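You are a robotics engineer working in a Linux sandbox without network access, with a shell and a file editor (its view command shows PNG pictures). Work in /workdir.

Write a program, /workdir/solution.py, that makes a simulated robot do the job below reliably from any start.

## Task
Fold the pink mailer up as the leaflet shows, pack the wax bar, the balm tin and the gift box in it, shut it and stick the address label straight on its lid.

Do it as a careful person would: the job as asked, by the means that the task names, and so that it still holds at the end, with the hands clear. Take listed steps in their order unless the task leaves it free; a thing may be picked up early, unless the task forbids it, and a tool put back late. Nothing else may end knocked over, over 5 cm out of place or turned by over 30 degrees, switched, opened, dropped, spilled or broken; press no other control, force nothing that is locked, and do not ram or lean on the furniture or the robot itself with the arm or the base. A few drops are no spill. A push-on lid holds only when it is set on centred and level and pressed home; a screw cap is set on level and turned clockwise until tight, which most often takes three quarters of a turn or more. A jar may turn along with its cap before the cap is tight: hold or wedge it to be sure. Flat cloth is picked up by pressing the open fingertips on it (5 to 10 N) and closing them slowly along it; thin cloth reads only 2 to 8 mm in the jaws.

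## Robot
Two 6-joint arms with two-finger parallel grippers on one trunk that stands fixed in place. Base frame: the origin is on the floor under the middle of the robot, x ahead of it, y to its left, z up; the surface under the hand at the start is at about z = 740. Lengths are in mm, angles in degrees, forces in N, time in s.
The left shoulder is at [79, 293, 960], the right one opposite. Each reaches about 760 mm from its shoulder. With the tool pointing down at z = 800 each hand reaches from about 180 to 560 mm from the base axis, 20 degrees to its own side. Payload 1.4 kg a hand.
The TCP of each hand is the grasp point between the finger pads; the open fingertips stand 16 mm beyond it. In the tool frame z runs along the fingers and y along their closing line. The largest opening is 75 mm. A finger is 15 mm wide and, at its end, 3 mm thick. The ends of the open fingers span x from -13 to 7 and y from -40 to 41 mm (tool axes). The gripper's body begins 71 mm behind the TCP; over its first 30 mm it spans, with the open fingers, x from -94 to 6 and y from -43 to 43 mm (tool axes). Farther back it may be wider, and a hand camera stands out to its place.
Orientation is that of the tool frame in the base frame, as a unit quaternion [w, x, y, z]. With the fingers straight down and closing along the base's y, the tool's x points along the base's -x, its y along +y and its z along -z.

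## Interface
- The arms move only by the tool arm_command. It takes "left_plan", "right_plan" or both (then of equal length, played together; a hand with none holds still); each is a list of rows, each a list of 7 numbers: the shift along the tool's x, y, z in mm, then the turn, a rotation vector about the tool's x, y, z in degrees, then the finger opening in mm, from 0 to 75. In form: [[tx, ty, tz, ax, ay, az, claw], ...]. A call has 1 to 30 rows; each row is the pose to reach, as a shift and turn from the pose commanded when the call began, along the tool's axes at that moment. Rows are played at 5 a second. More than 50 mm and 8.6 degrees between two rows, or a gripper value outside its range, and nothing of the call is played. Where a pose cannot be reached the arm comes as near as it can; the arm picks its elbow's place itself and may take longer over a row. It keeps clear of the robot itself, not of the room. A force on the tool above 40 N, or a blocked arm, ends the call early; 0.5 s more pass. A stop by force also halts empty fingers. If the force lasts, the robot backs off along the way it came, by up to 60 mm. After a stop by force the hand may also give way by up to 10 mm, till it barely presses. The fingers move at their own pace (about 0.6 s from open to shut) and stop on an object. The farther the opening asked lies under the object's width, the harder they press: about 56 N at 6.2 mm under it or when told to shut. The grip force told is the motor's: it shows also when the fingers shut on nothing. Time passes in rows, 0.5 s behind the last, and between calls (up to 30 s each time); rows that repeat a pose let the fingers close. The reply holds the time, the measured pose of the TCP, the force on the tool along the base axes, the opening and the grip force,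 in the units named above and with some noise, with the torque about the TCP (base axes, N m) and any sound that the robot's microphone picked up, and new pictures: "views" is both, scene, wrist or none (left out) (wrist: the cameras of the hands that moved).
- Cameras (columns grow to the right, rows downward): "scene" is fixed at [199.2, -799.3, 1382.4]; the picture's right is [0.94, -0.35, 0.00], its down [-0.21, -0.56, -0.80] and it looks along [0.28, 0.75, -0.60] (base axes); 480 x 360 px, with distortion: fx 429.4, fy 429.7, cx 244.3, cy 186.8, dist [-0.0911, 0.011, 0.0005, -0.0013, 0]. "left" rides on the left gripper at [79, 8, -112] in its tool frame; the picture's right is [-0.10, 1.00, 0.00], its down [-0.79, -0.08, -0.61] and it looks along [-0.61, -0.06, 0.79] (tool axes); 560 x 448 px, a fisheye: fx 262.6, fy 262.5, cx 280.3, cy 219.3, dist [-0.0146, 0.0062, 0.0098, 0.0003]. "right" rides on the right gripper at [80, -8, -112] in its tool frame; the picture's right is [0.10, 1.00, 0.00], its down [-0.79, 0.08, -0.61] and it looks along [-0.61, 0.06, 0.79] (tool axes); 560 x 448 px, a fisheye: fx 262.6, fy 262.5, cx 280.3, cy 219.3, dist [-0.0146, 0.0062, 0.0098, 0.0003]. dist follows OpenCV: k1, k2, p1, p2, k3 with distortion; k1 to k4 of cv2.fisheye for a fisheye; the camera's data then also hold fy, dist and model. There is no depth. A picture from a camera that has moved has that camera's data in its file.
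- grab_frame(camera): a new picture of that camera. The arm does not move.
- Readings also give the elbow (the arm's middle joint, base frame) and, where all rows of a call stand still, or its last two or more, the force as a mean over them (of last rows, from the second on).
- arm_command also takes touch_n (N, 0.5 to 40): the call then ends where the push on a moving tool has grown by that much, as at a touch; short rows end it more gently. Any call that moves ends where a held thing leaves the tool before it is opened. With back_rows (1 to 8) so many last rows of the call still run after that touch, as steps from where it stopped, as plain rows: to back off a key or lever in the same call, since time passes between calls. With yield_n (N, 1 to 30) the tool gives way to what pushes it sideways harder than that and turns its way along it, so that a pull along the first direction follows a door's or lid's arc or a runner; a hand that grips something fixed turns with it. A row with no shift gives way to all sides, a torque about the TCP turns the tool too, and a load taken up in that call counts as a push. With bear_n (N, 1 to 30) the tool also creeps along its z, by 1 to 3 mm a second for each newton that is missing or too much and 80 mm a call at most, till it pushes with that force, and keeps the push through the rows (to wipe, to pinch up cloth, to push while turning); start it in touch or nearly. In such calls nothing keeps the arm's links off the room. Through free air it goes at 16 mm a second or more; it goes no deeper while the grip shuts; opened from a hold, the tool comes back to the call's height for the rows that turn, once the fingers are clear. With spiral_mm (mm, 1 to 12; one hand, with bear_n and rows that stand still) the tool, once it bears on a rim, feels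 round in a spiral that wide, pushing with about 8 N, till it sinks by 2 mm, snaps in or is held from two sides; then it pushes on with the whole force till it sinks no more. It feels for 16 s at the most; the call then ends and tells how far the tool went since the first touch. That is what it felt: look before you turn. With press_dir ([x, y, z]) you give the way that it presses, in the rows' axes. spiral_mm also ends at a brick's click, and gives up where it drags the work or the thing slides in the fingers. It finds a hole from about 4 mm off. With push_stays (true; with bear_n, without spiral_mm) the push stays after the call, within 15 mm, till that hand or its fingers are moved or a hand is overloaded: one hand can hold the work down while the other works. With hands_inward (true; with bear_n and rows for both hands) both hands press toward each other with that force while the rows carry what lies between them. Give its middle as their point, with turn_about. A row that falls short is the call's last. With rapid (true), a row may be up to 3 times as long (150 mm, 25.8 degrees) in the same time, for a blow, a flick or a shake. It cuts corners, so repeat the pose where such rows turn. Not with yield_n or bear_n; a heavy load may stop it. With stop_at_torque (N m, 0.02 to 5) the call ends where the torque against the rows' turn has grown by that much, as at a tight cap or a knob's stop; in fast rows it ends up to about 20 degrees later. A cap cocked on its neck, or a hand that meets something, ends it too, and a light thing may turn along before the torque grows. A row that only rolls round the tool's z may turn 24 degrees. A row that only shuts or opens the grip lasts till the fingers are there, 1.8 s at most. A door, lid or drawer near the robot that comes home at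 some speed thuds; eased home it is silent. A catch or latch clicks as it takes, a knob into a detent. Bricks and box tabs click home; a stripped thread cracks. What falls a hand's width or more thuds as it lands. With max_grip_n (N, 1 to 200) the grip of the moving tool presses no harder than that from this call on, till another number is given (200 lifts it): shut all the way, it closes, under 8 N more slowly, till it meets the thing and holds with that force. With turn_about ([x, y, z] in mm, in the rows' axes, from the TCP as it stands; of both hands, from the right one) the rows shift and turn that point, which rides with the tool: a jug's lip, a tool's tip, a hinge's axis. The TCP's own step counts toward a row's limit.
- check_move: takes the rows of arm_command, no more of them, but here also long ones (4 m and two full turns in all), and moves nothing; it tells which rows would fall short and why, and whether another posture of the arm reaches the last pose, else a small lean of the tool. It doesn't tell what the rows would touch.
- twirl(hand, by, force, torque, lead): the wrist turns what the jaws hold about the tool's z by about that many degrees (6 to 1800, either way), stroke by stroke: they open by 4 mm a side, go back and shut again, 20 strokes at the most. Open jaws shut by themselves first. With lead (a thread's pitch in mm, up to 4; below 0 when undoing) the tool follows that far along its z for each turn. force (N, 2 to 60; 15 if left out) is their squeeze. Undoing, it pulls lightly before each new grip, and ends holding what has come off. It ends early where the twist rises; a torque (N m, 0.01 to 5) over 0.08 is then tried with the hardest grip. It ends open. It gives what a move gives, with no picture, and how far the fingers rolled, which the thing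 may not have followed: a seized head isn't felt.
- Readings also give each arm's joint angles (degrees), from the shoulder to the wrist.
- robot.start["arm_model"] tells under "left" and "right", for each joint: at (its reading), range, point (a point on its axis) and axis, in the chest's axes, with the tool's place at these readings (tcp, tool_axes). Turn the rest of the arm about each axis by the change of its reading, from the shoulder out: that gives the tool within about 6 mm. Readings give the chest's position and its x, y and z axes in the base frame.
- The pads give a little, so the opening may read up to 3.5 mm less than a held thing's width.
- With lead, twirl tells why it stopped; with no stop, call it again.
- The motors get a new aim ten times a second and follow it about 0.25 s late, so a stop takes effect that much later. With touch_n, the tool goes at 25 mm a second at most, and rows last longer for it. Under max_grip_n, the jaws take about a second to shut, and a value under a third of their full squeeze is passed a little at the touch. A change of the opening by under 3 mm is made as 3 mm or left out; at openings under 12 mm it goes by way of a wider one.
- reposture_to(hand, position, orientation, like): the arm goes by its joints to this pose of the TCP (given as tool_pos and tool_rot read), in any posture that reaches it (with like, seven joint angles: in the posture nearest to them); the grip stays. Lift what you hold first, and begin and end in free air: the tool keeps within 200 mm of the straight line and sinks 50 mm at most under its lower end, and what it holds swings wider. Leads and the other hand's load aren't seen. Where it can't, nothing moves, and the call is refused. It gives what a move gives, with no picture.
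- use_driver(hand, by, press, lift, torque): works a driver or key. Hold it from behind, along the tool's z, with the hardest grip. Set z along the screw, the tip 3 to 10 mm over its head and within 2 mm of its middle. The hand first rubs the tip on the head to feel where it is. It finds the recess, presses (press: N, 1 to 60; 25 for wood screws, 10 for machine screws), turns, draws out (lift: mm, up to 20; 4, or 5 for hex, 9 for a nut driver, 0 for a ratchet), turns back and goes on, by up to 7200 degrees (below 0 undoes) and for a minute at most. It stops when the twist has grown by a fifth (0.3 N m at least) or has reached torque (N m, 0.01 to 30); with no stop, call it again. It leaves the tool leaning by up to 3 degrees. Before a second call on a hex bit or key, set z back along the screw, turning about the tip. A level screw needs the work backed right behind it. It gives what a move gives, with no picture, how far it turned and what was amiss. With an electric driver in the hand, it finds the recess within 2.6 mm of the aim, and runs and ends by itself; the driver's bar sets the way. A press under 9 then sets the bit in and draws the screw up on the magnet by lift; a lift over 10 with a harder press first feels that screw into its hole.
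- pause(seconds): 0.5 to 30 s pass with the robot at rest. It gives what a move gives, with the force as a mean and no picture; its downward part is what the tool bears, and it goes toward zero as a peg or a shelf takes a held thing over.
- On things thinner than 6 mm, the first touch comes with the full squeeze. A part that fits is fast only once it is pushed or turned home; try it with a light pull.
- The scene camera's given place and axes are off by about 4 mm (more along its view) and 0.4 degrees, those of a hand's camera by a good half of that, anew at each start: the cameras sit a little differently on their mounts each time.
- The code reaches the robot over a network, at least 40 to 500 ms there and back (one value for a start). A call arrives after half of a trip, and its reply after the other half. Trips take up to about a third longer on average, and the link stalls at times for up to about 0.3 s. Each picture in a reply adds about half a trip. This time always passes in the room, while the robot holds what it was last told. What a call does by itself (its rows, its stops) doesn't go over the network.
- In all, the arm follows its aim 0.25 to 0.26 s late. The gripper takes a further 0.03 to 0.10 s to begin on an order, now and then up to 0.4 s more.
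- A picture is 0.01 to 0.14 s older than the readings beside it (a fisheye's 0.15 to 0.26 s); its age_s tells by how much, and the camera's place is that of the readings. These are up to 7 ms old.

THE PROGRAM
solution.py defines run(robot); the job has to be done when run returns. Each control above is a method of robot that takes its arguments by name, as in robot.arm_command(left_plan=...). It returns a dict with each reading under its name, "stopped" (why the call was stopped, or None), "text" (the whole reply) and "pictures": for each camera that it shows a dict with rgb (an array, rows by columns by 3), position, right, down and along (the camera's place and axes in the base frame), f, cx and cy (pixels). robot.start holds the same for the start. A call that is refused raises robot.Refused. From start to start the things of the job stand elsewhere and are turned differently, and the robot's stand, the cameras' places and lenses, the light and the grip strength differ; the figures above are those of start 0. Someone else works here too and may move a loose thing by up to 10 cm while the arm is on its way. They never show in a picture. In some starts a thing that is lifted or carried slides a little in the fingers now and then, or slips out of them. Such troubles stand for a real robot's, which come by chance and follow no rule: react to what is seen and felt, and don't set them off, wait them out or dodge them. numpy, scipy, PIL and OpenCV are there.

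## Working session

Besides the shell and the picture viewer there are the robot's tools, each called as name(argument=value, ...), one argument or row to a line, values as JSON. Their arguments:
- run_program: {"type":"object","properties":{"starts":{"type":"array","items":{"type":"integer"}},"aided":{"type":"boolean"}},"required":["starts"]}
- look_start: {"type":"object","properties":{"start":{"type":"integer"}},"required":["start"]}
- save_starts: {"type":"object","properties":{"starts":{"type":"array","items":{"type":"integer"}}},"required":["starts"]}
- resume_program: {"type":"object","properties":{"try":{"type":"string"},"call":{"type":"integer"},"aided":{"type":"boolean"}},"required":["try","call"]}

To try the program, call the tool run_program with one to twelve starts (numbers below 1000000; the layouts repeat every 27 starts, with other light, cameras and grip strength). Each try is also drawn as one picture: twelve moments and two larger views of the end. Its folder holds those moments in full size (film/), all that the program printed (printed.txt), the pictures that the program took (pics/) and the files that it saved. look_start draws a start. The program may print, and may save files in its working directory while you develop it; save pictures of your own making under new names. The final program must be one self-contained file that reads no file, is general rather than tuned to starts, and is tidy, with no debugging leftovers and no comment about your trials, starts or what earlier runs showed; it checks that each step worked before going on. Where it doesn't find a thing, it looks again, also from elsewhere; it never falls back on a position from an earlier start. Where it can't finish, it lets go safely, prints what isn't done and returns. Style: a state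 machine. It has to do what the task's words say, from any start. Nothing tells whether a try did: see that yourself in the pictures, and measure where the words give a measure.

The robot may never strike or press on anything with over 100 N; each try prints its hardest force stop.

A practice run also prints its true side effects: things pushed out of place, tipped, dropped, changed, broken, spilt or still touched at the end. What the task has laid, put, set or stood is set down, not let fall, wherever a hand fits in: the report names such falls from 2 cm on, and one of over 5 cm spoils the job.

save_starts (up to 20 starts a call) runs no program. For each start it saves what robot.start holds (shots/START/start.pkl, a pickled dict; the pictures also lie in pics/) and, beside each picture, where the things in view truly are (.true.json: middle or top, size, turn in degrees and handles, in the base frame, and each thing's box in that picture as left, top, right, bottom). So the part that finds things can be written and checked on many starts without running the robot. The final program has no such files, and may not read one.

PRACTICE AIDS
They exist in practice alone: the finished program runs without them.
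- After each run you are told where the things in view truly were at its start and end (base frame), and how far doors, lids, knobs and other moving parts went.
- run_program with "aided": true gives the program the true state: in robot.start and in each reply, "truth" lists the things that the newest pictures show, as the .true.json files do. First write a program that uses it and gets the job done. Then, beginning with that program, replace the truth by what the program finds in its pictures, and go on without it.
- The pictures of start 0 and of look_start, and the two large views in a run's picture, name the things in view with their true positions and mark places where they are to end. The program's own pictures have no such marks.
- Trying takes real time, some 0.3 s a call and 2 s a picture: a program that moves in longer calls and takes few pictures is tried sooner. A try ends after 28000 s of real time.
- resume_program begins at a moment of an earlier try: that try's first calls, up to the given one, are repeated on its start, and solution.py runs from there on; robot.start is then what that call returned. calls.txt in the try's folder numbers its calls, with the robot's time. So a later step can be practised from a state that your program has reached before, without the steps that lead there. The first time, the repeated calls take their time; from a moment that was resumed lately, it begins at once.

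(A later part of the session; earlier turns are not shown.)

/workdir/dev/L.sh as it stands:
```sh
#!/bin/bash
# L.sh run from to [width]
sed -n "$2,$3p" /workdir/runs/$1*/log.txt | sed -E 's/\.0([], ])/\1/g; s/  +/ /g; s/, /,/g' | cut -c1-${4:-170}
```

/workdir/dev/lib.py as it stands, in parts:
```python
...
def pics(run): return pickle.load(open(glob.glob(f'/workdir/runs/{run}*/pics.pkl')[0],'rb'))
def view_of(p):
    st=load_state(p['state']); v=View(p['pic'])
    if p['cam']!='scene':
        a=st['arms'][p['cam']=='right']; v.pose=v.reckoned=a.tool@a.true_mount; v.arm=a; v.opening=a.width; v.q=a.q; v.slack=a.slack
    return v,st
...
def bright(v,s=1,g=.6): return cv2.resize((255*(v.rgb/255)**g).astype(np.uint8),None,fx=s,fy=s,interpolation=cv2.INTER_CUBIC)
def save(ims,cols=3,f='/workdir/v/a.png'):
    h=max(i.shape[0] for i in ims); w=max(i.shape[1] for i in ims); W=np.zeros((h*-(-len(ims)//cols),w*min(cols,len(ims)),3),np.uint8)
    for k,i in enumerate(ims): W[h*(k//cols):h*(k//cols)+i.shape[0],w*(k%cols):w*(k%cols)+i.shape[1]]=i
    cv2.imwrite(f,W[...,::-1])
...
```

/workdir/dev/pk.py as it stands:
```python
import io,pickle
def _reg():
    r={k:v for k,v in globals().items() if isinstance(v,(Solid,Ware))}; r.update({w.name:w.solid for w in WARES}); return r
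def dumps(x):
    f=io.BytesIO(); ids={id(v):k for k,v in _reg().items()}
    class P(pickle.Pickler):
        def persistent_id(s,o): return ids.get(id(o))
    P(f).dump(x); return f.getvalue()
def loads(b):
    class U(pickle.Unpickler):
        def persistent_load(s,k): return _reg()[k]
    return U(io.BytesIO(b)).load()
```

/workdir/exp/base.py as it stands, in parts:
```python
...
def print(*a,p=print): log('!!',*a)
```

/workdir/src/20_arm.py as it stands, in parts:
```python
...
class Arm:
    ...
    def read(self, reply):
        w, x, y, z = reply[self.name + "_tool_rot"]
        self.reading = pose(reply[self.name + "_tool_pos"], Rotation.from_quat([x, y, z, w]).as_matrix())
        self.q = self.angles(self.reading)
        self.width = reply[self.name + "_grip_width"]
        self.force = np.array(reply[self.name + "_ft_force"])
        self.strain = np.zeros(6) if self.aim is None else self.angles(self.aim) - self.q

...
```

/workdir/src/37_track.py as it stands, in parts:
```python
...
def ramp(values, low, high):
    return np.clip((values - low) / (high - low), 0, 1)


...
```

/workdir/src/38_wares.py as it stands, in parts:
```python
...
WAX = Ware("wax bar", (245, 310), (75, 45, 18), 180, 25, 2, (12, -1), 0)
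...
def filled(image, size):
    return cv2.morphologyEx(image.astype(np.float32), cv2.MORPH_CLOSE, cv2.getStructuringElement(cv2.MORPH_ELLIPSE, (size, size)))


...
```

```bash
cd /workdir && wc -l src/*.py && cat src/38_wares.py && cat dev/lib.py
```

```text
    99 src/10_geom.py
   114 src/15_view.py
   209 src/20_arm.py
   191 src/30_mailer.py
    92 src/35_room.py
   189 src/37_track.py
   119 src/38_wares.py
   202 src/40_motion.py
    72 src/45_plan.py
   143 src/50_job.py
   361 src/60_fold.py
    98 src/70_pack.py
   183 src/80_close.py
    93 src/85_label.py
   396 src/90_states.py
  2561 total


# ---------------------------------------------------------------- the wares and the label
# A ware's frame lies under its middle. That of the label lies at its middle,
# with x running from its free end into the feeder.

TRAY_Z, FEEDER_Z = TABLE_Z + 4, TABLE_Z + 75
LABEL_HALF = np.array([45.0, 30.0, 0.0])
LABEL_CORNERS = LABEL_HALF * [(1, 1, 0), (1, -1, 0), (-1, -1, 0), (-1, 1, 0)]
LABEL = block((-45, 45), (-30, 30), (-4, 1))
FEEDER = block((-21, 97), (-60, 60), (-75, -1))
STAND = Solid([(x, y, z) for x, z in ((0, 0), (110, 260), (180, 0)) for y in (-300, 300)], 100.0)
TRAY = block((-140, 140), (-65, 65), (0, 9))
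CONTENTS = block((-40, 44), (-80, 80), (CARD, 22))


class Ware:
    """A thing to pack. The fingers close along its y; place and yaw are given in the mailer's frame."""

    def __init__(self, name, hues, size, symmetry, pitch, short, place, yaw):
        self.name, self.hues, self.size, self.symmetry = name, hues, np.array(size, float), symmetry
        self.hold, self.place, self.yaw = hand_pose((-short, 0, 4 + 7 * sin(pitch)), 0, pitch), place, yaw
        self.solid = block(*np.outer(size[:2], (-0.5, 0.5)), (0, size[2]))
        self.round = symmetry < 90
        disc = np.array([(22.5 * cos(a), 22.5 * sin(a), size[2]) for a in range(0, 360, 15)])
        rounding = np.sign(self.solid.corners - self.solid.middle) * (1.5, 1.5, 1)
        self.coloured = disc if self.round else self.solid.corners - rounding

    def colour(self, view):
        """How much each pixel looks like this ware, with its lettering filled in."""
        hue, saturation, value = np.moveaxis(cv2.cvtColor(cv2.GaussianBlur(view.rgb, (0, 0), 0.7), cv2.COLOR_RGB2HSV), -1, 0)
        low, high = self.hues
        return filled(ramp(np.minimum(hue - low, high - hue), -4, 4) * ramp(saturation * value / (value + 20), 0.1, 0.23), 19)


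WAX = Ware("wax bar", (245, 310), (75, 45, 18), 180, 25, 2, (12, -1), 0)
TIN = Ware("balm tin", (100, 160), (52, 52, 19), 10, 10, 2, (3, 48), -90)
GIFT = Ware("gift box", (156, 210), (52, 52, 18), 90, 23, 9, (3, -50.5), -90)
WARES = [WAX, TIN, GIFT]


def filled(image, size):
    return cv2.morphologyEx(image.astype(np.float32), cv2.MORPH_CLOSE, cv2.getStructuringElement(cv2.MORPH_ELLIPSE, (size, size)))


def paper(view):
    """How much each pixel looks like white paper, with the print filled in."""
    low, high = view.rgb.min(-1), view.rgb.max(-1)
    return filled(ramp(low, 90, 170) * ramp(low / (high + 1), 0.66, 0.86), 7)


def find_ware(sights, ware):
    """Rough pose of a ware, and how well it matches."""
    def top(size):
        return [ware.coloured * size]

    return find_flat([(sight.view, ware.colour(sight.view) * (sight.free > 1e3)) for sight in sights],
                     [(top(1.6), -0.3), (top(1.25), 0), (top(1), 1)], TRAY_Z + ware.size[2], range(0, ware.symmetry, 10))


def find_feeder(sights):
    """Rough pose of the white label on the dark feeder, and how well it matches."""
    def votes(view):
        dark = (view.light < 125) & (view.rgb[..., 2] > 0.85 * view.rgb[..., 0])
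        return np.where(paper(view) > 0.5, 1, -1.0 * dark)

    top = FEEDER.corners[ConvexHull(FEEDER.corners[:, :2]).vertices]
    return find_flat([(sight.view, votes(sight.view) * (sight.free > 1e3)) for sight in sights],
                     [([top], -0.5), ([LABEL_CORNERS], 1)], FEEDER_Z, range(-90, 91, 5))


def find_stand(sights, box):
    """The foot of the leaflet's stand, where the tan table behind the blank gives way to paper, and how clear it is."""
    xs, ys = np.arange(220, 480, 2.0), np.arange(-220, 221, 8.0)
    frames = [on_table(*box[:2, 3], yaw) for yaw in range(-30, 31, 2)]
    points = np.vstack([apply(frame, np.array([(x, y, 0) for y in ys for x in xs])) for frame in frames])
    rises = []
    for sight in sights:
        view, pixels = sight.view, sight.view.project(points)
        red, _, blue = np.moveaxis(np.log(view.rgb + 10), -1, 0)
        hidden = ((sight.depths(stacked(box, {}), unit(apply(inverse(view.pose), points))).min(0) < 1e4)
                  | (sample(sight.free, pixels, 0) < 1e3) | (sample(view.light, pixels, 0) < 50))
        white = cv2.blur(np.where(hidden, -1e3, sample(2 * blue - red, pixels, 0)).reshape(-1, len(xs)), (5, 1))
        white[white < 0] = np.nan
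        rises.append(np.tanh(np.maximum(white[:, 7:] - white[:, :-7], -0.1) / 0.6).reshape(len(frames), len(ys), -1))
    scores = np.nansum(rises, (0, 2)) / (np.isfinite(rises).sum((0, 2)) + 10)
    i, j = np.unravel_index(scores.argmax(), scores.shape)
    return frames[i] @ shift(xs[j + 3]), scores[i, j]


def fit_outline(sights, colour, corners, at, spread):
    """Fit the outline of a convex thing to where its colour ends; spread tells how far its pose may be off.

    Gives the pose, and the share of the outline that was found.
    """
    fields, six = [colour(sight.view) for sight in sights], np.zeros(6)

    def outline(sight, field, reach):
        view, now = sight.view, at @ nudge(six)
        ahead = apply(inverse(pointing(view.pose[:3, 3], now[:3, 3] - view.pose[:3, 3])) @ now, corners)
        hull = corners[ConvexHull(ahead[:, :2] / ahead[:, 2:], qhull_options="QJ").vertices]
        rows = [(a + (b - a) * part, unit(b - a)) for a, b in zip(hull, np.roll(hull, 1, 0))
                for part in np.linspace(0, 1, 3 + int(np.linalg.norm(b - a) / 4))[1:-1]]
        local, along = np.moveaxis(rows, 1, 0)
        points = apply(now, local)
        pixels, normals = edge_normals(view, points, along @ now[:3, :3].T, unit(points - apply(now, corners.mean(0))))
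        offset, clarity = strongest(fall(sample(field, across(pixels, normals, reach))))
        free = np.linalg.norm(points - view.pose[:3, 3], axis=1) < sample(sight.free, pixels, 0)
        return view, local, pixels + normals * offset[:, None], normals * (free & (clarity > 0.35))[:, None]

    def misses(six):
        return np.hstack([((view.project(apply(at @ nudge(six), local)) - pixels) * normals).sum(1)
                          for view, local, pixels, normals in found])

    for reach in (24, 12, 6, 3):
        found = [outline(sight, field, reach) for sight, field in zip(sights, fields)]
        six = settle(lambda six: misses(six) / 2, six, 0, np.add(spread, 0.01), 0.4 + reach / 8)[0]
    seen = np.hstack([normals.any(1) for *_, normals in found])
    return at @ nudge(six), np.mean(seen & (np.abs(misses(six)) < 2.5))
import glob,pickle,sys,os
os.environ.update(OMP_NUM_THREADS='1',OPENBLAS_NUM_THREADS='1')
exec(''.join(open(f).read() for f in sorted(glob.glob('/workdir/src/*.py'))))
exec(open('/workdir/dev/pk.py').read())
np.set_printoptions(precision=1,suppress=True,linewidth=200)
log=print
def load_state(b):
    st=loads(b); arms=[Arm.__new__(Arm),Arm.__new__(Arm)]
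    for a,d in zip(arms,st.pop('_arms')): a.__dict__.update(d)
    st['arms']=arms; return st
def pics(run): return pickle.load(open(glob.glob(f'/workdir/runs/{run}*/pics.pkl')[0],'rb'))
def view_of(p):
    st=load_state(p['state']); v=View(p['pic'])
    if p['cam']!='scene':
        a=st['arms'][p['cam']=='right']; v.pose=v.reckoned=a.tool@a.true_mount; v.arm=a; v.opening=a.width; v.q=a.q; v.slack=a.slack
    return v,st
def draw_solids(im,v,solids,col,s=1):
    for n,(so,at) in solids.items():
        p=apply(at,so.points); k=apply(inverse(v.pose),p)[:,2]>5
        if k.sum()<3: continue
        h=cv2.convexHull(((v.project(p[k])+.5)*s-.5).astype(np.float32)); cv2.polylines(im,[np.round(h).astype(np.int32)],True,col,1,cv2.LINE_AA)
def bright(v,s=1,g=.6): return cv2.resize((255*(v.rgb/255)**g).astype(np.uint8),None,fx=s,fy=s,interpolation=cv2.INTER_CUBIC)
def save(ims,cols=3,f='/workdir/v/a.png'):
    h=max(i.shape[0] for i in ims); w=max(i.shape[1] for i in ims); W=np.zeros((h*-(-len(ims)//cols),w*min(cols,len(ims)),3),np.uint8)
    for k,i in enumerate(ims): W[h*(k//cols):h*(k//cols)+i.shape[0],w*(k%cols):w*(k%cols)+i.shape[1]]=i
    cv2.imwrite(f,W[...,::-1])
def why(j,arm,stops):
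    an=dict(j.angles); op=arm.opening; o=j.other(arm); out=[]
    for i,s in enumerate(stops):
        an.update(s.angles); op=op if s.opening is None else s.opening; S=arm_solids(arm,s.tool,op); M=mailer_solids(j.box,an); F={k:S.pop(k) for k in list(S) if k[:3] in('tip','fin')}
        q=arm.motor_angles(s.tool); e=np.r_[np.minimum(q-arm.limits[:,0],arm.limits[:,1]-q),q[2]-arm.crook-14]
        g1=gap({**S,**F},{**{'o '+k:v for k,v in arm_solids(o,o.goal,o.opening).items()},**PLATFORM}); g2=gap(S,{**M,**TABLE,**j.things}); g3=gap(F,{**{k:v for k,v in M.items() if k not in s.angles and apply(v[1],v[0].middle)[2]>745},**j.things})
        out+=[(round(3*(e.min()-3)),'joint',int(e.argmin()),i),(round(g1[0]-8),*g1[1:],i),(round(g2[0]),*g2[1:],i),(round(g3[0]+6),*g3[1:],i)]
    seen={}
    for x in sorted(out,key=lambda x:x[0]): seen.setdefault(x[1:3],x)
    return [x for x in seen.values() if x[0]<12][:3]
Arm.held={}
Arm.holding=False
def job_at(run,mark):
    n,st,truth,ang=loads(open(glob.glob(f'/workdir/runs/{run}*/state_{mark}.pkl')[0],'rb').read())
    j=Machine.__new__(Machine); j.__dict__.update(load_state(dumps(st))); j.left,j.right=j.arms; return j
def job_pic(run,n):
    p=[p for p in pics(run) if p['n']==n][0]
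    j=Machine.__new__(Machine); j.__dict__.update(load_state(p['state'])); j.left,j.right=j.arms; return j
def show_moves(j):
    def together(ways,**k):
        for arm,stops in ways.items():
            stops=[s if isinstance(s,Stop) else Stop(s) for s in stops]
            print('   room',why(j,arm,stops))
            for s in stops:
                w=arm.opening if s.opening is None else s.opening
                print(arm.name[0],*apply(inverse(j.box)@s.tool,np.array([HEEL+w/2*Y,HEEL-w/2*Y])).round(),round(w),np.round(s.push,1),round(arm.margin(s.tool)))
            arm.wanted,arm.opening=arm.motor_angles(s.tool),w
    j.together=j.steer=together; j.note=j.call=j.press=j.unpin=j.grip=lambda *a,**k:None
    j.reach=lambda arm,t,w=None: together({arm:[Stop(t,w)]})
```

```bash
cd /workdir && cat src/70_pack.py && ls runs 2>/dev/null | tail -20; ls
```

```text
# ---------------------------------------------------------------- packing

class Packer(Folder):

    def lean_lid(self, arm, peak=-55):
        """Bend the upright lid back, out of the wrist's way."""
        def stop(angle, effort):
            attitude = hand_pose((0, 0, 0), -arm.side * 25, 55)
            point, _, onward = self.on_panel("lid", angle, 85, arm.side * 45)
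            return Stop(pose(point + (CARD + 4) * onward, self.box[:3, :3]) @ attitude, 0, -effort * onward, {"lid": angle})

        self.reach(arm, stop(18, 0).tool, 0)
        self.move(arm, stop(2, 0), *[stop(angle, 3) for angle in steps(0, peak, 12)], stride=10)
        self.note('bent')
        self.call("pause", seconds=3)
        self.move(arm, *[stop(angle, 0) for angle in steps(peak, 0, 15)], stride=12)
        self.angles["lid"] = -springs_back_to(-peak)
        self.note('leaning')

    def pick(self, arm, ware):
        def way(spare, angle):
            tool = self.wares[ware] @ turn(Z, angle) @ ware.hold
            return [Stop(shift(z=rise) @ tool, ware.size[1] + spare) for rise in (90, 35, 0)]

        self.things.pop("tray", None)
        del self.things[ware.name]
        yaw = heading(self.wares[ware])
        angles = sorted(range(0, 360, ware.symmetry), key=lambda angle: abs(wrap(yaw + angle + arm.side * 20)))
        spare, angle = self.roomiest(arm, way, (21, 10), angles, least=2 - 2 * self.attempt)
        above, hover, grasp = way(spare, angle)
        self.reach(arm, above.tool, above.opening)
        self.move(arm, hover)
        if not self.locate([self.sight(arm)], ware) and abs((self.wares[ware] - self.box)[1, 3]) > HALF_WIDTH:
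            raise Trouble(f"the {ware.name} has gone")
        angle += ware.symmetry * round(wrap(yaw - heading(self.wares[ware])) / ware.symmetry)
        if np.abs(difference(grasp.tool, way(spare, angle)[2].tool)).max() > 20:
            raise Trouble(f"the {ware.name} has been moved")
        self.move(arm, *way(spare, angle)[1:], stride=8)
        self.grip(arm, 0, max_grip_n=20)
        self.note('gripped')
        if abs(arm.width - ware.size[1] + 1) > 4:
            raise Trouble(f"the fingers missed the {ware.name}")
        arm.held = {ware.name: (self.things.pop(ware.name)[0], inverse(ware.hold))}
        self.move(arm, shift(z=90) @ arm.goal, stride=12)

    def check_load(self, arm, ware):
        """Make sure that the ware is still between the fingers, and see how far it has slid."""
        if arm.width < ware.size[1] - 10:
            raise Slipped(f"the {ware.name} has slipped out")
        held = arm.held[ware.name][1]
        at, share = fit_outline([self.sight(arm)], ware.colour, ware.coloured, arm.tool @ held, (5, 1, 2, 0, 4, 0))
        self.located(ware, at, difference(arm.tool @ held, at), share)
        if share > 0.3:
            x, _, z = difference(arm.tool @ held, at)[:3]
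            arm.held[ware.name] = ware.solid, held @ shift(x * ramp(abs(x), 3, 7), 0, z - np.clip(z / 2, -2, 2))

    def over_place(self, ware, held, rise=0.0, aside=None):
        """The pose of a hand that holds a ware over its place, or so far aside from the mailer's middle."""
        x, y = ware.place
        y = np.sign(y) * aside if aside and abs(y) > 30 else y
        return self.box @ on_table(x, y, ware.yaw, CARD + rise) @ inverse(held)

    def put(self, arm, ware):
        """Lower a ware along the side wall, clear of its neighbour, then close up to that."""
        def tool(*where):
            return self.over_place(ware, arm.held[ware.name][1], *where)

        self.reach(arm, tool(90))
        self.track()
        self.check_load(arm, ware)
        self.move(arm, tool(80), tool(50), stride=12)
        for aside in (57.5, 62):
            self.move(arm, tool(28, aside), stride=6)
            self.move(arm, tool(5, aside), stride=4)
            self.note('lowered')
            if arm.tool[2, 3] < arm.goal[2, 3] + 6:
                break
        else:
            self.move(arm, tool(50), tool(90), stride=12)
            raise Trouble(f"the {ware.name} does not get down to the floor")
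        self.move(arm, tool(3), Stop(tool(0), push=-2 * Z), stride=3)
        self.note('down')
        self.wares[ware] = arm.tool @ arm.held.pop(ware.name)[1]
        self.grip(arm, ware.size[1] + 4)
        self.move(arm, shift(z=20) @ arm.goal, shift(z=85) @ arm.goal, stride=8)

    def count_contents(self, arm):
        """Look into the mailer, and note which wares lie in it clear of the lid's flaps."""
        self.reach(arm, self.reachable(arm, self.hand((0, arm.side * 22, 115), -arm.side * 90, -3)), 75)
        sights, self.packed = [self.sight(arm)], set()
        for ware in WARES:
            if self.locate(sights, ware):
                x, y, _ = apply(inverse(self.box) @ self.wares[ware], ware.coloured).T
                if x.min() > -46 and x.max() < 60 and np.abs(y).max() < 84:
                    self.packed.add(ware)
                    del self.things[ware.name]
113_start2
113_start4
113_start6
113_start7
113_start8
113_start9
114_start10
114_start11
114_start12
114_start6
114_start8
114_start9
115_start9
116_start9
117_start10
117_start12
117_start13
117_start14
117_start15
117_start8
bak
dev
exp
pics
runs
shots
solution.py
src
start0
v
```

```bash
cd /workdir && cat src/50_job.py && dev/L.sh 117_start12 1 100000 170 | grep -n -i -E "wax|tin|gift" | head -30; wc -l solution.py
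```

```text
# ---------------------------------------------------------------- finding things

CALIBRATION_POSES = [       # place over the blank, yaw, pitch and lean, for the left hand
    (-40, 130, 130, -30, 0, 0), (-80, 20, 110, 15, 20, -20), (-30, -20, 70, -45, 5, 10),
    (60, 30, 120, -110, 25, 20), (130, 90, 80, -130, 0, 25), (40, 60, 60, -60, 35, -5),
    (-100, 60, 70, -20, -10, -10), (10, 150, 70, -85, 15, 0)]


class Finder(Careful):

    def __init__(self, robot):
        super().__init__(robot)
        self.locked = set()     # the folds that can no longer move
        self.wares = {}         # the wares' poses
        self.packed = set()
        self.label = None       # the label's pose on the feeder
        self.table_edge = None  # the table reaches at least this near
        self.attempt = 0        # how often the present step has failed

    def hand(self, *where, **how):
        """A hand's pose, given in the mailer's frame."""
        return self.box @ hand_pose(*where, **how)

    def lookout(self, arm):
        return self.reachable(arm, self.hand((-25, arm.side * 150, 175), -arm.side * 65, 45))

    def find_mailer(self):
        for x, y, yaw in ((310, 170, -35), (420, 260, -10), (330, 300, 25)):
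            for arm in sorted(self.arms, key=lambda arm: arm.side * arm.reading[1, 3]):
                self.reposture(arm, self.reachable(arm, hand_pose((x, arm.side * y, 950), arm.side * yaw, 5)))
            scene = View(self.robot.grab_frame(camera="scene")["pictures"]["scene"])
            self.box, share = find_blank([scene, *map(self.look, self.arms)])
            log('blank', self.box[:3, 3], heading(self.box), share)
            if share > 0.5:
                return
        raise Trouble("the flat mailer is not to be seen")

    def calibrate(self):
        """Learn where the hands truly are, from how their cameras see the blank."""
        views = {arm: [] for arm in self.arms}
        for arm, other in (self.arms, self.arms[::-1]):
            inward = max(arm.side * self.box[1, 3] - 50, 0)
            for i, (x, y, z, yaw, pitch, lean) in enumerate(CALIBRATION_POSES):
                tool = hand_pose(self.box[:3, 3] + (x, arm.side * (y - inward), z), arm.side * yaw, pitch, arm.side * lean)
                aside = hand_pose((330, other.side * 400, 930), other.side * 10, 10)
                self.swing({arm: self.reachable(arm, tool), other: aside}, {arm: 0 if i % 3 == 2 else 75})
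                views[arm].append(self.look(arm))
            self.move(arm, shift(z=70) @ arm.goal)
        self.swing({arm: self.lookout(arm) for arm in self.arms})
        mounts, fits = {}, []
        for arm, seen in views.items():
            seen.append(self.look(arm))
            fits += [(view, *fit) for view in seen if (fit := camera_over_blank(view, self.box))]
            arm.mount = arm.mount @ nudge(np.mean([difference(arm.mount, view.told_mount) for view in seen], 0))
            mounts[arm] = mount_from_fingers(arm, seen)
        self.box, misfit = calibrate_arms(self.arms, fits, mounts, self.box)
        places = [Tracker([self.sight(arm)], self.box, {}, PANELS).fit(()).box for arm in self.arms]
        log('calibrated', len(fits), misfit, self.box[:3, 3], heading(self.box), difference(*places))
        if len(fits) < 14 or misfit > 1.8 + 0.4 * self.attempt or np.abs(difference(*places)).max() > 8:
            for arm in self.arms:
                arm.errors = Arm.ERROR_MEAN
            raise Trouble("the pictures of the blank do not agree")

    def sight(self, viewer):
        """A new picture from a hand's camera, with all that may hide something in it."""
        solids = [at for arm in self.arms for name, at in arm_solids(arm, arm.tool, arm.width).items()
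                  if name not in arm.held and (arm is not viewer or name not in ("camera", "wrist", "wrist motor"))]
        return Sight(self.look(viewer), solids)

    def track(self, unsure=()):
        """See where the mailer stands and how it is folded; the unsure folds may be at any angle."""
        sights = [self.sight(arm) for arm in self.arms if np.linalg.norm((arm.tool - self.box)[:2, 3]) < 260]
        if not sights:
            raise Trouble("the mailer is out of sight")
        for sight in sights:
            sight.disregard([(CONTENTS, self.box)] * bool(self.packed)
                            + [(solid, arm.tool @ at) for arm in self.arms for solid, at in arm.held.values()])
        fit = Tracker(sights, self.box, self.angles, self.locked).fit(unsure)
        self.tracked(fit)
        if fit.share() < 0.75 - 0.08 * self.attempt:
            raise Trouble("the mailer does not look as it should")
        self.box, self.angles, self.touched = fit.box, fit.angles, set()

    def inspect(self, *arms, unsure=()):
        """Take free hands to where they overlook the mailer, and see how it stands."""
        for _ in range(2):
            before = self.box
            for arm in arms:
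                if np.abs(difference(arm.goal, self.lookout(arm))).max() > 15:
                    self.reach(arm, self.lookout(arm), 75)
            self.track(unsure)
            if np.abs(difference(before, self.box)).max() < 25:
                return

    def survey(self, arm, *places):
        """Sights of the table round the places, one after the other."""
        for x, y in places:
            tool = hand_pose((np.clip(x - 40, 280, 480), np.clip(y, -480, 480), TABLE_Z + 190), 0, 10)
            with suppress(NoRoom):
                self.reach(arm, self.reachable(arm, tool), 75)
                yield self.sight(arm)

    def beside_mailer(self, side):
        return [self.box[:2, 3] + (x, side * y) for x, y in ((70, 340), (-50, 300), (160, 380), (40, 470), (-60, 170), (120, 190))]

    def locate(self, sights, ware):
        """Note where a ware lies, if the sights show it."""
        at, match = find_ware(sights, ware)
        if match < 0.4:
            return False
        at, share = fit_outline(sights, ware.colour, ware.coloured, at @ shift(z=-ware.size[2]),
                                (20, 20, 0.5, 0, 0, 0 if ware.round else 15))
        self.located(ware, at, match, share)
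        if share < 0.4:
            return False
        self.wares[ware], self.things[ware.name] = at, (ware.solid, at)
        return True

    def find_wares(self, wares, *likely):
        for sight in self.survey(self.left, *likely, *self.beside_mailer(1)):
            wares = [ware for ware in wares if not self.locate([sight], ware)]
            if not wares:
                return
        raise Trouble(f"the {wares[0].name} is not to be seen")

    def locate_label(self, sight, near):
        """Note where the label lies on the feeder, if the sight shows it near a pose."""
        at, share = fit_outline([sight], paper, LABEL_CORNERS, near, (20, 20, 0.5, 0, 0, 15))
        self.located(None, at, 0, share)
        if share > 0.4:
            self.label = on_table(*at[:2, 3], heading(at), FEEDER_Z)
            self.things.update(feeder=(FEEDER, self.label), label=(LABEL, self.label))
        return share > 0.4

    def find_label(self):
        likely = [] if self.label is None else [self.label[:2, 3] + (40, 0)]
        for sight in self.survey(self.right, *likely, *self.beside_mailer(-1)):
            near, match = find_feeder([sight])
            if match > 1.15 and self.locate_label(sight, near):
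                return
        raise Trouble("the label is not to be seen on its feeder")
5: at wax (235,317,4) 0.94 1.0
7: at gift (302,260,4) 0.95 1.0
102: at wax (49,277,4) 0.91 1 [ 4.5 -1.1 -0. -0.1] 0
104:!! Trouble while packing: the wax bar has gone.
109: at wax (50,275,4) 0.92 0.99 [ 3.7 -1. -0. 0.5] 0
111:!! Trouble while packing: the wax bar has gone.
116: at wax (50,274,4) 0.92 1 [ 3.7 -1.4 -0. -0. ] 0
118:!! Trouble while packing: the wax bar has gone.
2728 solution.py
```

```bash
cd /workdir && cat > dev/t70.py <<'E'
exec(open('dev/lib.py').read())
def colour(self, view, lo, hi, size):
    hue, saturation, value = np.moveaxis(cv2.cvtColor(cv2.GaussianBlur(view.rgb, (0, 0), 0.7), cv2.COLOR_RGB2HSV), -1, 0)
    low, high = self.hues
    return filled(ramp(np.minimum(hue - low, high - hue), -4, 4) * ramp(saturation * value / (value + 20), lo, hi), size)
ims=[]
for run in ('117_start12','117_start8'):
    P=[p for p in pics(run) if p['cam']=='left']
    p=P[-1]; print(run,[q['n'] for q in P[-6:]])
    v,st=view_of(p)
    ims+=[bright(v)]
    for s in ((0.1,0.23,19),(0.12,0.3,15)):
        ims.append(cv2.cvtColor((255*colour(WAX,v,*s)).astype(np.uint8),cv2.COLOR_GRAY2RGB))
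save([cv2.resize(i,None,fx=.7,fy=.7) for i in ims])
E
python3 dev/t70.py
```

```text
117_start12 [304, 310, 312, 315, 317, 320]
117_start8 [334, 341, 343, 346, 348, 351]
```

View /workdir/v/a.png

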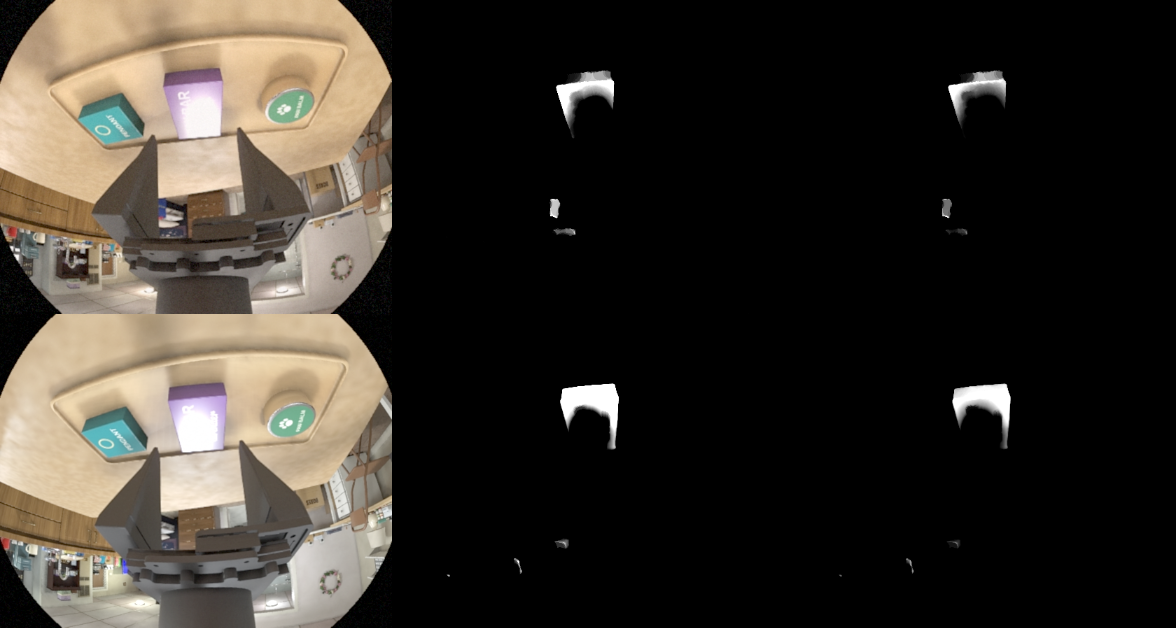

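```bash
cd /workdir && cat > dev/t70.py <<'E'
exec(open('dev/lib.py').read())
for run in ('117_start12','117_start8'):
    P=[p for p in pics(run) if p['cam']=='left']
    p=P[-1]; print(p.keys())
    v,st=view_of(p)
    print([tuple(int(c) for c in v.rgb[170,x]) for x in range(225,345,8)])
print(p['truth'] if 'truth' in p else '')
E
python3 dev/t70.py | cut -c1-900; cat dev/devlib.py | head -150
```

```text
dict_keys(['n', 'cam', 'pic', 'truth', 'ang', 'fresh', 'state'])
[(168, 136, 110), (166, 137, 110), (170, 139, 115), (176, 141, 182), (207, 177, 207), (250, 240, 241), (249, 244, 243), (247, 242, 240), (247, 243, 241), (252, 243, 243), (253, 248, 245), (254, 245, 245), (168, 138, 112), (173, 140, 107), (193, 155, 113)]
dict_keys(['n', 'cam', 'pic', 'truth', 'ang', 'fresh', 'state'])
[(167, 149, 133), (179, 160, 145), (174, 157, 144), (172, 157, 147), (255, 255, 255), (255, 254, 254), (255, 255, 255), (254, 255, 255), (254, 254, 254), (255, 255, 255), (255, 254, 255), (190, 175, 217), (146, 127, 128), (170, 146, 119), (190, 162, 125)]
{'pink mailer': {'name': 'pink mailer', 'centre': [420.0, -12.0, 741.0], 'size': [186.0, 113.0, 3.0], 'yaw': -87.0, 'tilt': 0, 'foot_top_z': [740.0, 743.0]}, 'wax bar': {'name': 'wax bar', 'centre': [401.0, 344.0, 753.0], 'size': [75.0, 45.0, 18.0], 'yaw': -106.0, 'tilt': 0, 'foot_top_z': [744.0, 762.0]}, 'pink mailer inside': {'name': 'pink mailer inside', 'top': [424.0, -12.0, 743.0], 'size': [142.0, 86.0], 'yaw': -87.0}, 'balm tin': {'name': 'balm tin', 'centre': [315.0, 364.0, 753.0], 'size': [52.0, 52.0, 19.0], 'yaw': -95.0, 'tilt': 0, 'foot_top_z': [744.0, 763.0]}, 'gift box': {'name': 'gift box', 'centre': [486.0, 325.0, 753.0], 'size': [52.0, 52.0, 18.0], 'yaw': -99.0, 'tilt': 0, 'foot_top_z': [744.0, 762.0]}, 'address label': {'name':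 'address label', 'centre': [377.0, -346.0, 815.0], 'size': [60.0, 90.0, 0.0], 'yaw': -80.0, 'tilt': 0, 'foot_top_z': [814.0, 816.0]}, 'pink mailer
# ---- development only
import pickle, base64, zlib, time, traceback, json
np.set_printoptions(precision=1,suppress=True,linewidth=220)
_LOG=open('log.txt','w')
def log(*a,print=print):
    print(*[round(float(x),2) if isinstance(x,(float,np.floating)) else x for x in a],file=_LOG,flush=True)
NAMES={'front wall':'front','back wall':'back','lid':'lid','tuck flap':'tuck'}
for _s in('left','right'):
    for _a,_b in(('front ear',)*2,('back ear',)*2,('lid wing','wing'),('outer wall','outer'),('wall top','top'),('inner wall','inner')): NAMES[f'{_s} {_a}']=f'{_s} {_b}'
class Rec:
    def __init__(s,robot,n=0):
        s.r=robot; s.start=robot.start; s.Refused=robot.Refused; s.n=n; s.truth={}; s.ang={}; s.job=None; s.fresh=[]; s.take(robot.start); s.pics=[]
    def take(s,r):
        s.fresh=[]
        for t in r.get('truth',[]):
            s.truth[t['name']]=t; k=NAMES.get(t['name'][12:])
            if k: s.ang[k]=t['now']; s.fresh.append(k)
        for w in('front','back'):
            for k in [k for k in s.fresh if k.endswith(w+' ear')][:1]:
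                if w not in s.fresh:
                    a=np.array(s.truth['pink mailer '+k]['axis'])*(1 if k[0]=='l' else -1); s.ang[w]=float(atan2(abs(a[2]),np.sign(a[0])*np.hypot(a[0],a[1]))); s.fresh.append(w); s.truth.pop(f'pink mailer {w} wall',0)
    def __getattr__(s,n):
        def f(**kw):
            try: r=getattr(s.r,n)(**kw)
            finally: s.n+=1
            s.take(r)
            for l in r['text'].split('\n'):
                if l and not l.startswith(('clock','left_','right_','chest','taken','stops so')) and 'joints allow' not in l: log('  !',s.n,l)
            for c,p in r['pictures'].items():
                j=s.job
                s.pics.append(dict(n=s.n,cam=c,pic=p,truth=dict(s.truth),ang=dict(s.ang),fresh=s.fresh,state=j and dumps(state_of(j))))
            return r
        return f
def state_of(j):
    d={k:v for k,v in j.__dict__.items() if k not in('robot','left','right','arms','reply','interrupted')}
    d['_arms']=[dict(a.__dict__) for a in j.arms]; return d
def mark(j,name):
    import os
    while os.path.exists(f'state_{name}.pkl'): name+='+'
    open(f'state_{name}.pkl','wb').write(dumps((j.robot.n,state_of(j),j.robot.truth,j.robot.ang))); log('== mark',name,j.robot.n,'t',j.reply.get('clock'))
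def short(k): return ''.join(w[0].upper() for w in k.split()) if ' ' in k else k
def show(j,tag='',pic=None):
    r=j.robot
    for c in (pic or '').split(): r.grab_frame(camera=c)
    m=r.truth.get('pink mailer',{}); B=inverse(j.box)
    log(f'[{r.n}]',tag,m.get('centre'),m.get('yaw',-90)+90,m.get('tilt'),' '.join(f'{short(k)}={r.ang[k]:.0f}' for k in PANELS if k in r.fresh and abs(r.ang[k])>.5),
        '|',*[x for a in j.arms if moved(a) for x in (a.name[0],apply(B@a.tool,TIP),apply(B@a.tool,TIP)-apply(B@a.goal,TIP),'F',B[:3,:3]@a.force,f'w{a.width}')])
def run(robot):
    t0=time.time()
    if RESUME:
        n,st,truth,ang=loads(zlib.decompress(base64.b64decode(RESUME))); rec=Rec(robot,n); rec.truth={**truth,**rec.truth}; rec.ang={**ang,**rec.ang}
        j=Job.__new__(Job); j.arms=[Arm.__new__(Arm),Arm.__new__(Arm)]; j.left,j.right=j.arms
        for a,d in zip(j.arms,st.pop('_arms')): a.__dict__.update(d)
        j.__dict__.update(st); j.robot=rec; j.reply=robot.start
    else:
        rec=Rec(robot); j=Job(rec)
    rec.job=j
    try: experiment(j)
    except Exception: log("".join([l for l in traceback.format_exc().splitlines(True) if "~~" not in l and "^^" not in l][-5:])); print("CRASH")
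    mark(j,'end'); log('real',time.time()-t0,'cpu',time.process_time(),'pics',len(rec.pics))
    pickle.dump(rec.pics,open('pics.pkl','wb'))
_LAST={}; DRY=0
def moved(a):
    p=np.r_[apply(a.tool,TIP),a.aim[:3,3],a.width]; m=np.abs(p-_LAST.get(a.name,0)).max()>1.5
    if m: _LAST[a.name]=p
    return m
class Aided:
    """truth in place of the tracker"""
    verbose=1; clicks=0
    def roomiest(j,arm,way,*ch,**kw):
        try: b=super().roomiest(arm,way,*ch,**kw)
        except Trouble:
            for c in list(itertools.product(*ch))[:2]: log('   ',c,why(j,arm,way(*c)))
            raise
        w=why(j,arm,way(*b)); nm=way.__qualname__.split('.')[1]
        if (w and w[0][0]<6) or (nm!='reach' and b!=tuple(c[0] for c in ch)): log('   ',nm,b,w)
        return b
    def observe(j,*arms,tag=''):
        r=j.robot; seen={}
        for a in arms:
            j.look(a); seen.update({k:t for n,t in r.truth.items() for k in [NAMES.get(n[12:])] if k in r.fresh})
        if not arms: seen={k:t for n,t in r.truth.items() for k in [NAMES.get(n[12:])] if k in r.fresh}
        j.angles.update({k:t['now'] for k,t in seen.items()})
        j.angles.update({k:r.ang[k] for k in('front','back')})
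        for k,t in seen.items():
            par=PANELS[k][0]
            if par not in seen and par[-5:]=='outer' and len(seen)>2:
                B=true_box({n:u for n,u in seen.items() if not(n.startswith(par[:-5]) and n[-3:] in('top','ner'))},j.angles); q=apply(inverse(B),t['pivot'])
                j.angles[par]=r.ang[par]=atan2(q[2]-1.5,abs(q[1])-93.3); log('  (derived',par,j.angles[par])
        if not hasattr(j,'gauge'): j.gauge=j.box0@inverse(true_box({NAMES[n[12:]]:t for n,t in j.true0.items() if n[12:] in NAMES},{}))
        if len(seen)>2: j.box=j.gauge@true_box(seen,j.angles)
        log(f'[{r.n}] seen',tag,j.box[:2,3],heading(j.box),' '.join(f'{short(k)}={j.angles[k]:.0f}' for k in PANELS if (k in seen or k in('front','back')) and abs(j.angles[k])>.5))
    def true_at(j,name):
        t=j.robot.truth[name]; return j.gauge@on_table(*t['centre'][:2],t['yaw'],t['foot_top_z'][0])
    def show_wares(j):
        for w in WARES: a=inverse(j.box)@j.true_at(w.name); log('    ',w.name,a[:3,3],heading(a),j.robot.truth[w.name]['tilt'])
    def note(j,tag=''):
        tag=I(tag) if isinstance(tag,tuple) and not isinstance(tag[0],str) else tag
        r=j.robot; B=inverse(j.box); last=_LAST.setdefault('ang',{}); ch=[k for k in PANELS if k in r.fresh and abs(r.ang[k]-last.get(k,0))>(.35 if k in('front','back') else 2)]; last.update({k:r.ang[k] for k in ch})
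        m=r.truth.get('pink mailer',{}); m=(m.get('centre'),m.get('yaw',-90)+90,m.get('tilt'))
        log(f'[{r.n}]',tag,*(m if m!=_LAST.get('m') else ()),' '.join(f'{short(k)}={r.ang[k]:.{int(k in ("front","back"))}f}' for k in ch),'|',
            *[x for a in j.arms if moved(a) for x in (a.name[0],I(apply(B@a.tool,TIP)),I(apply(B@a.tool,TIP)-apply(B@a.goal,TIP)),'F'+I(B[:3,:3]@a.force),f'w{a.width:.0f}')]); _LAST['m']=m
        for w in WARES:
            t=r.truth.get(w.name)
            if t and m[0] is not None:
                p=apply(inverse(on_table(*m[0][:2],m[1])),t['centre'])
                if np.abs(p[:2]).max()<80 and p[2]<30 and np.abs(p-_LAST.get(w.name,999)).max()>2.5: _LAST[w.name]=p; log('      ware',w.name[:4],I(p),t['tilt'])
def I(v): return '('+','.join(str(int(round(x))) for x in v)+')'
def true_box(seen,angles):
    P=panel_poses(pose(),angles); a=[];b=[]
    for k,t in seen.items():
        _,p,ax,o=PANELS[k]; p=p.copy()
        if 'ear' in k: p[0]=89*np.sign(o[0,0])
        if 'wing' in k: p[0]=175
        a.append(apply(P[k],p)[:2]); b.append(t['pivot'][:2])
    a,b=np.array(a)@[1,1j],np.array(b)@[1,1j]; w=np.sum((b-b.mean())*np.conj(a-a.mean())); w/=abs(w); c=b.mean()-w*a.mean()
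    return on_table(c.real,c.imag,np.angle(w,deg=True))
def why(j,arm,stops):
    an=dict(j.angles); op=arm.opening; o=j.other(arm); out=[]
    for i,s in enumerate(stops):
        an.update(s.angles); op=op if s.opening is None else s.opening; S=arm_solids(arm,s.tool,op); M=mailer_solids(j.box,an); F={k:S.pop(k) for k in list(S) if k[:3] in('tip','fin')}
        q=arm.motor_angles(s.tool); e=np.r_[np.minimum(q-arm.limits[:,0],arm.limits[:,1]-q),q[2]-arm.crook-14]
        g1=gap({**S,**F},{**{'o '+k:v for k,v in arm_solids(o,o.goal,o.opening).items()},**PLATFORM}); g2=gap(S,{**M,**TABLE,**j.things}); g3=gap(F,{**{k:v for k,v in M.items() if k not in s.angles and apply(v[1],v[0].middle)[2]>745},**j.things})
        out+=[(round(3*(e.min()-3)),'joint',int(e.argmin()),i),(round(g1[0]-8),*g1[1:],i),(round(g2[0]),*g2[1:],i),(round(g3[0]+6),*g3[1:],i)]
    seen={}
    for x in sorted(out,key=lambda x:x[0]): seen.setdefault(x[1:3],x)
    return [x for x in seen.values() if x[0]<12][:3]
Arm.held={}
Arm.holding=False
```

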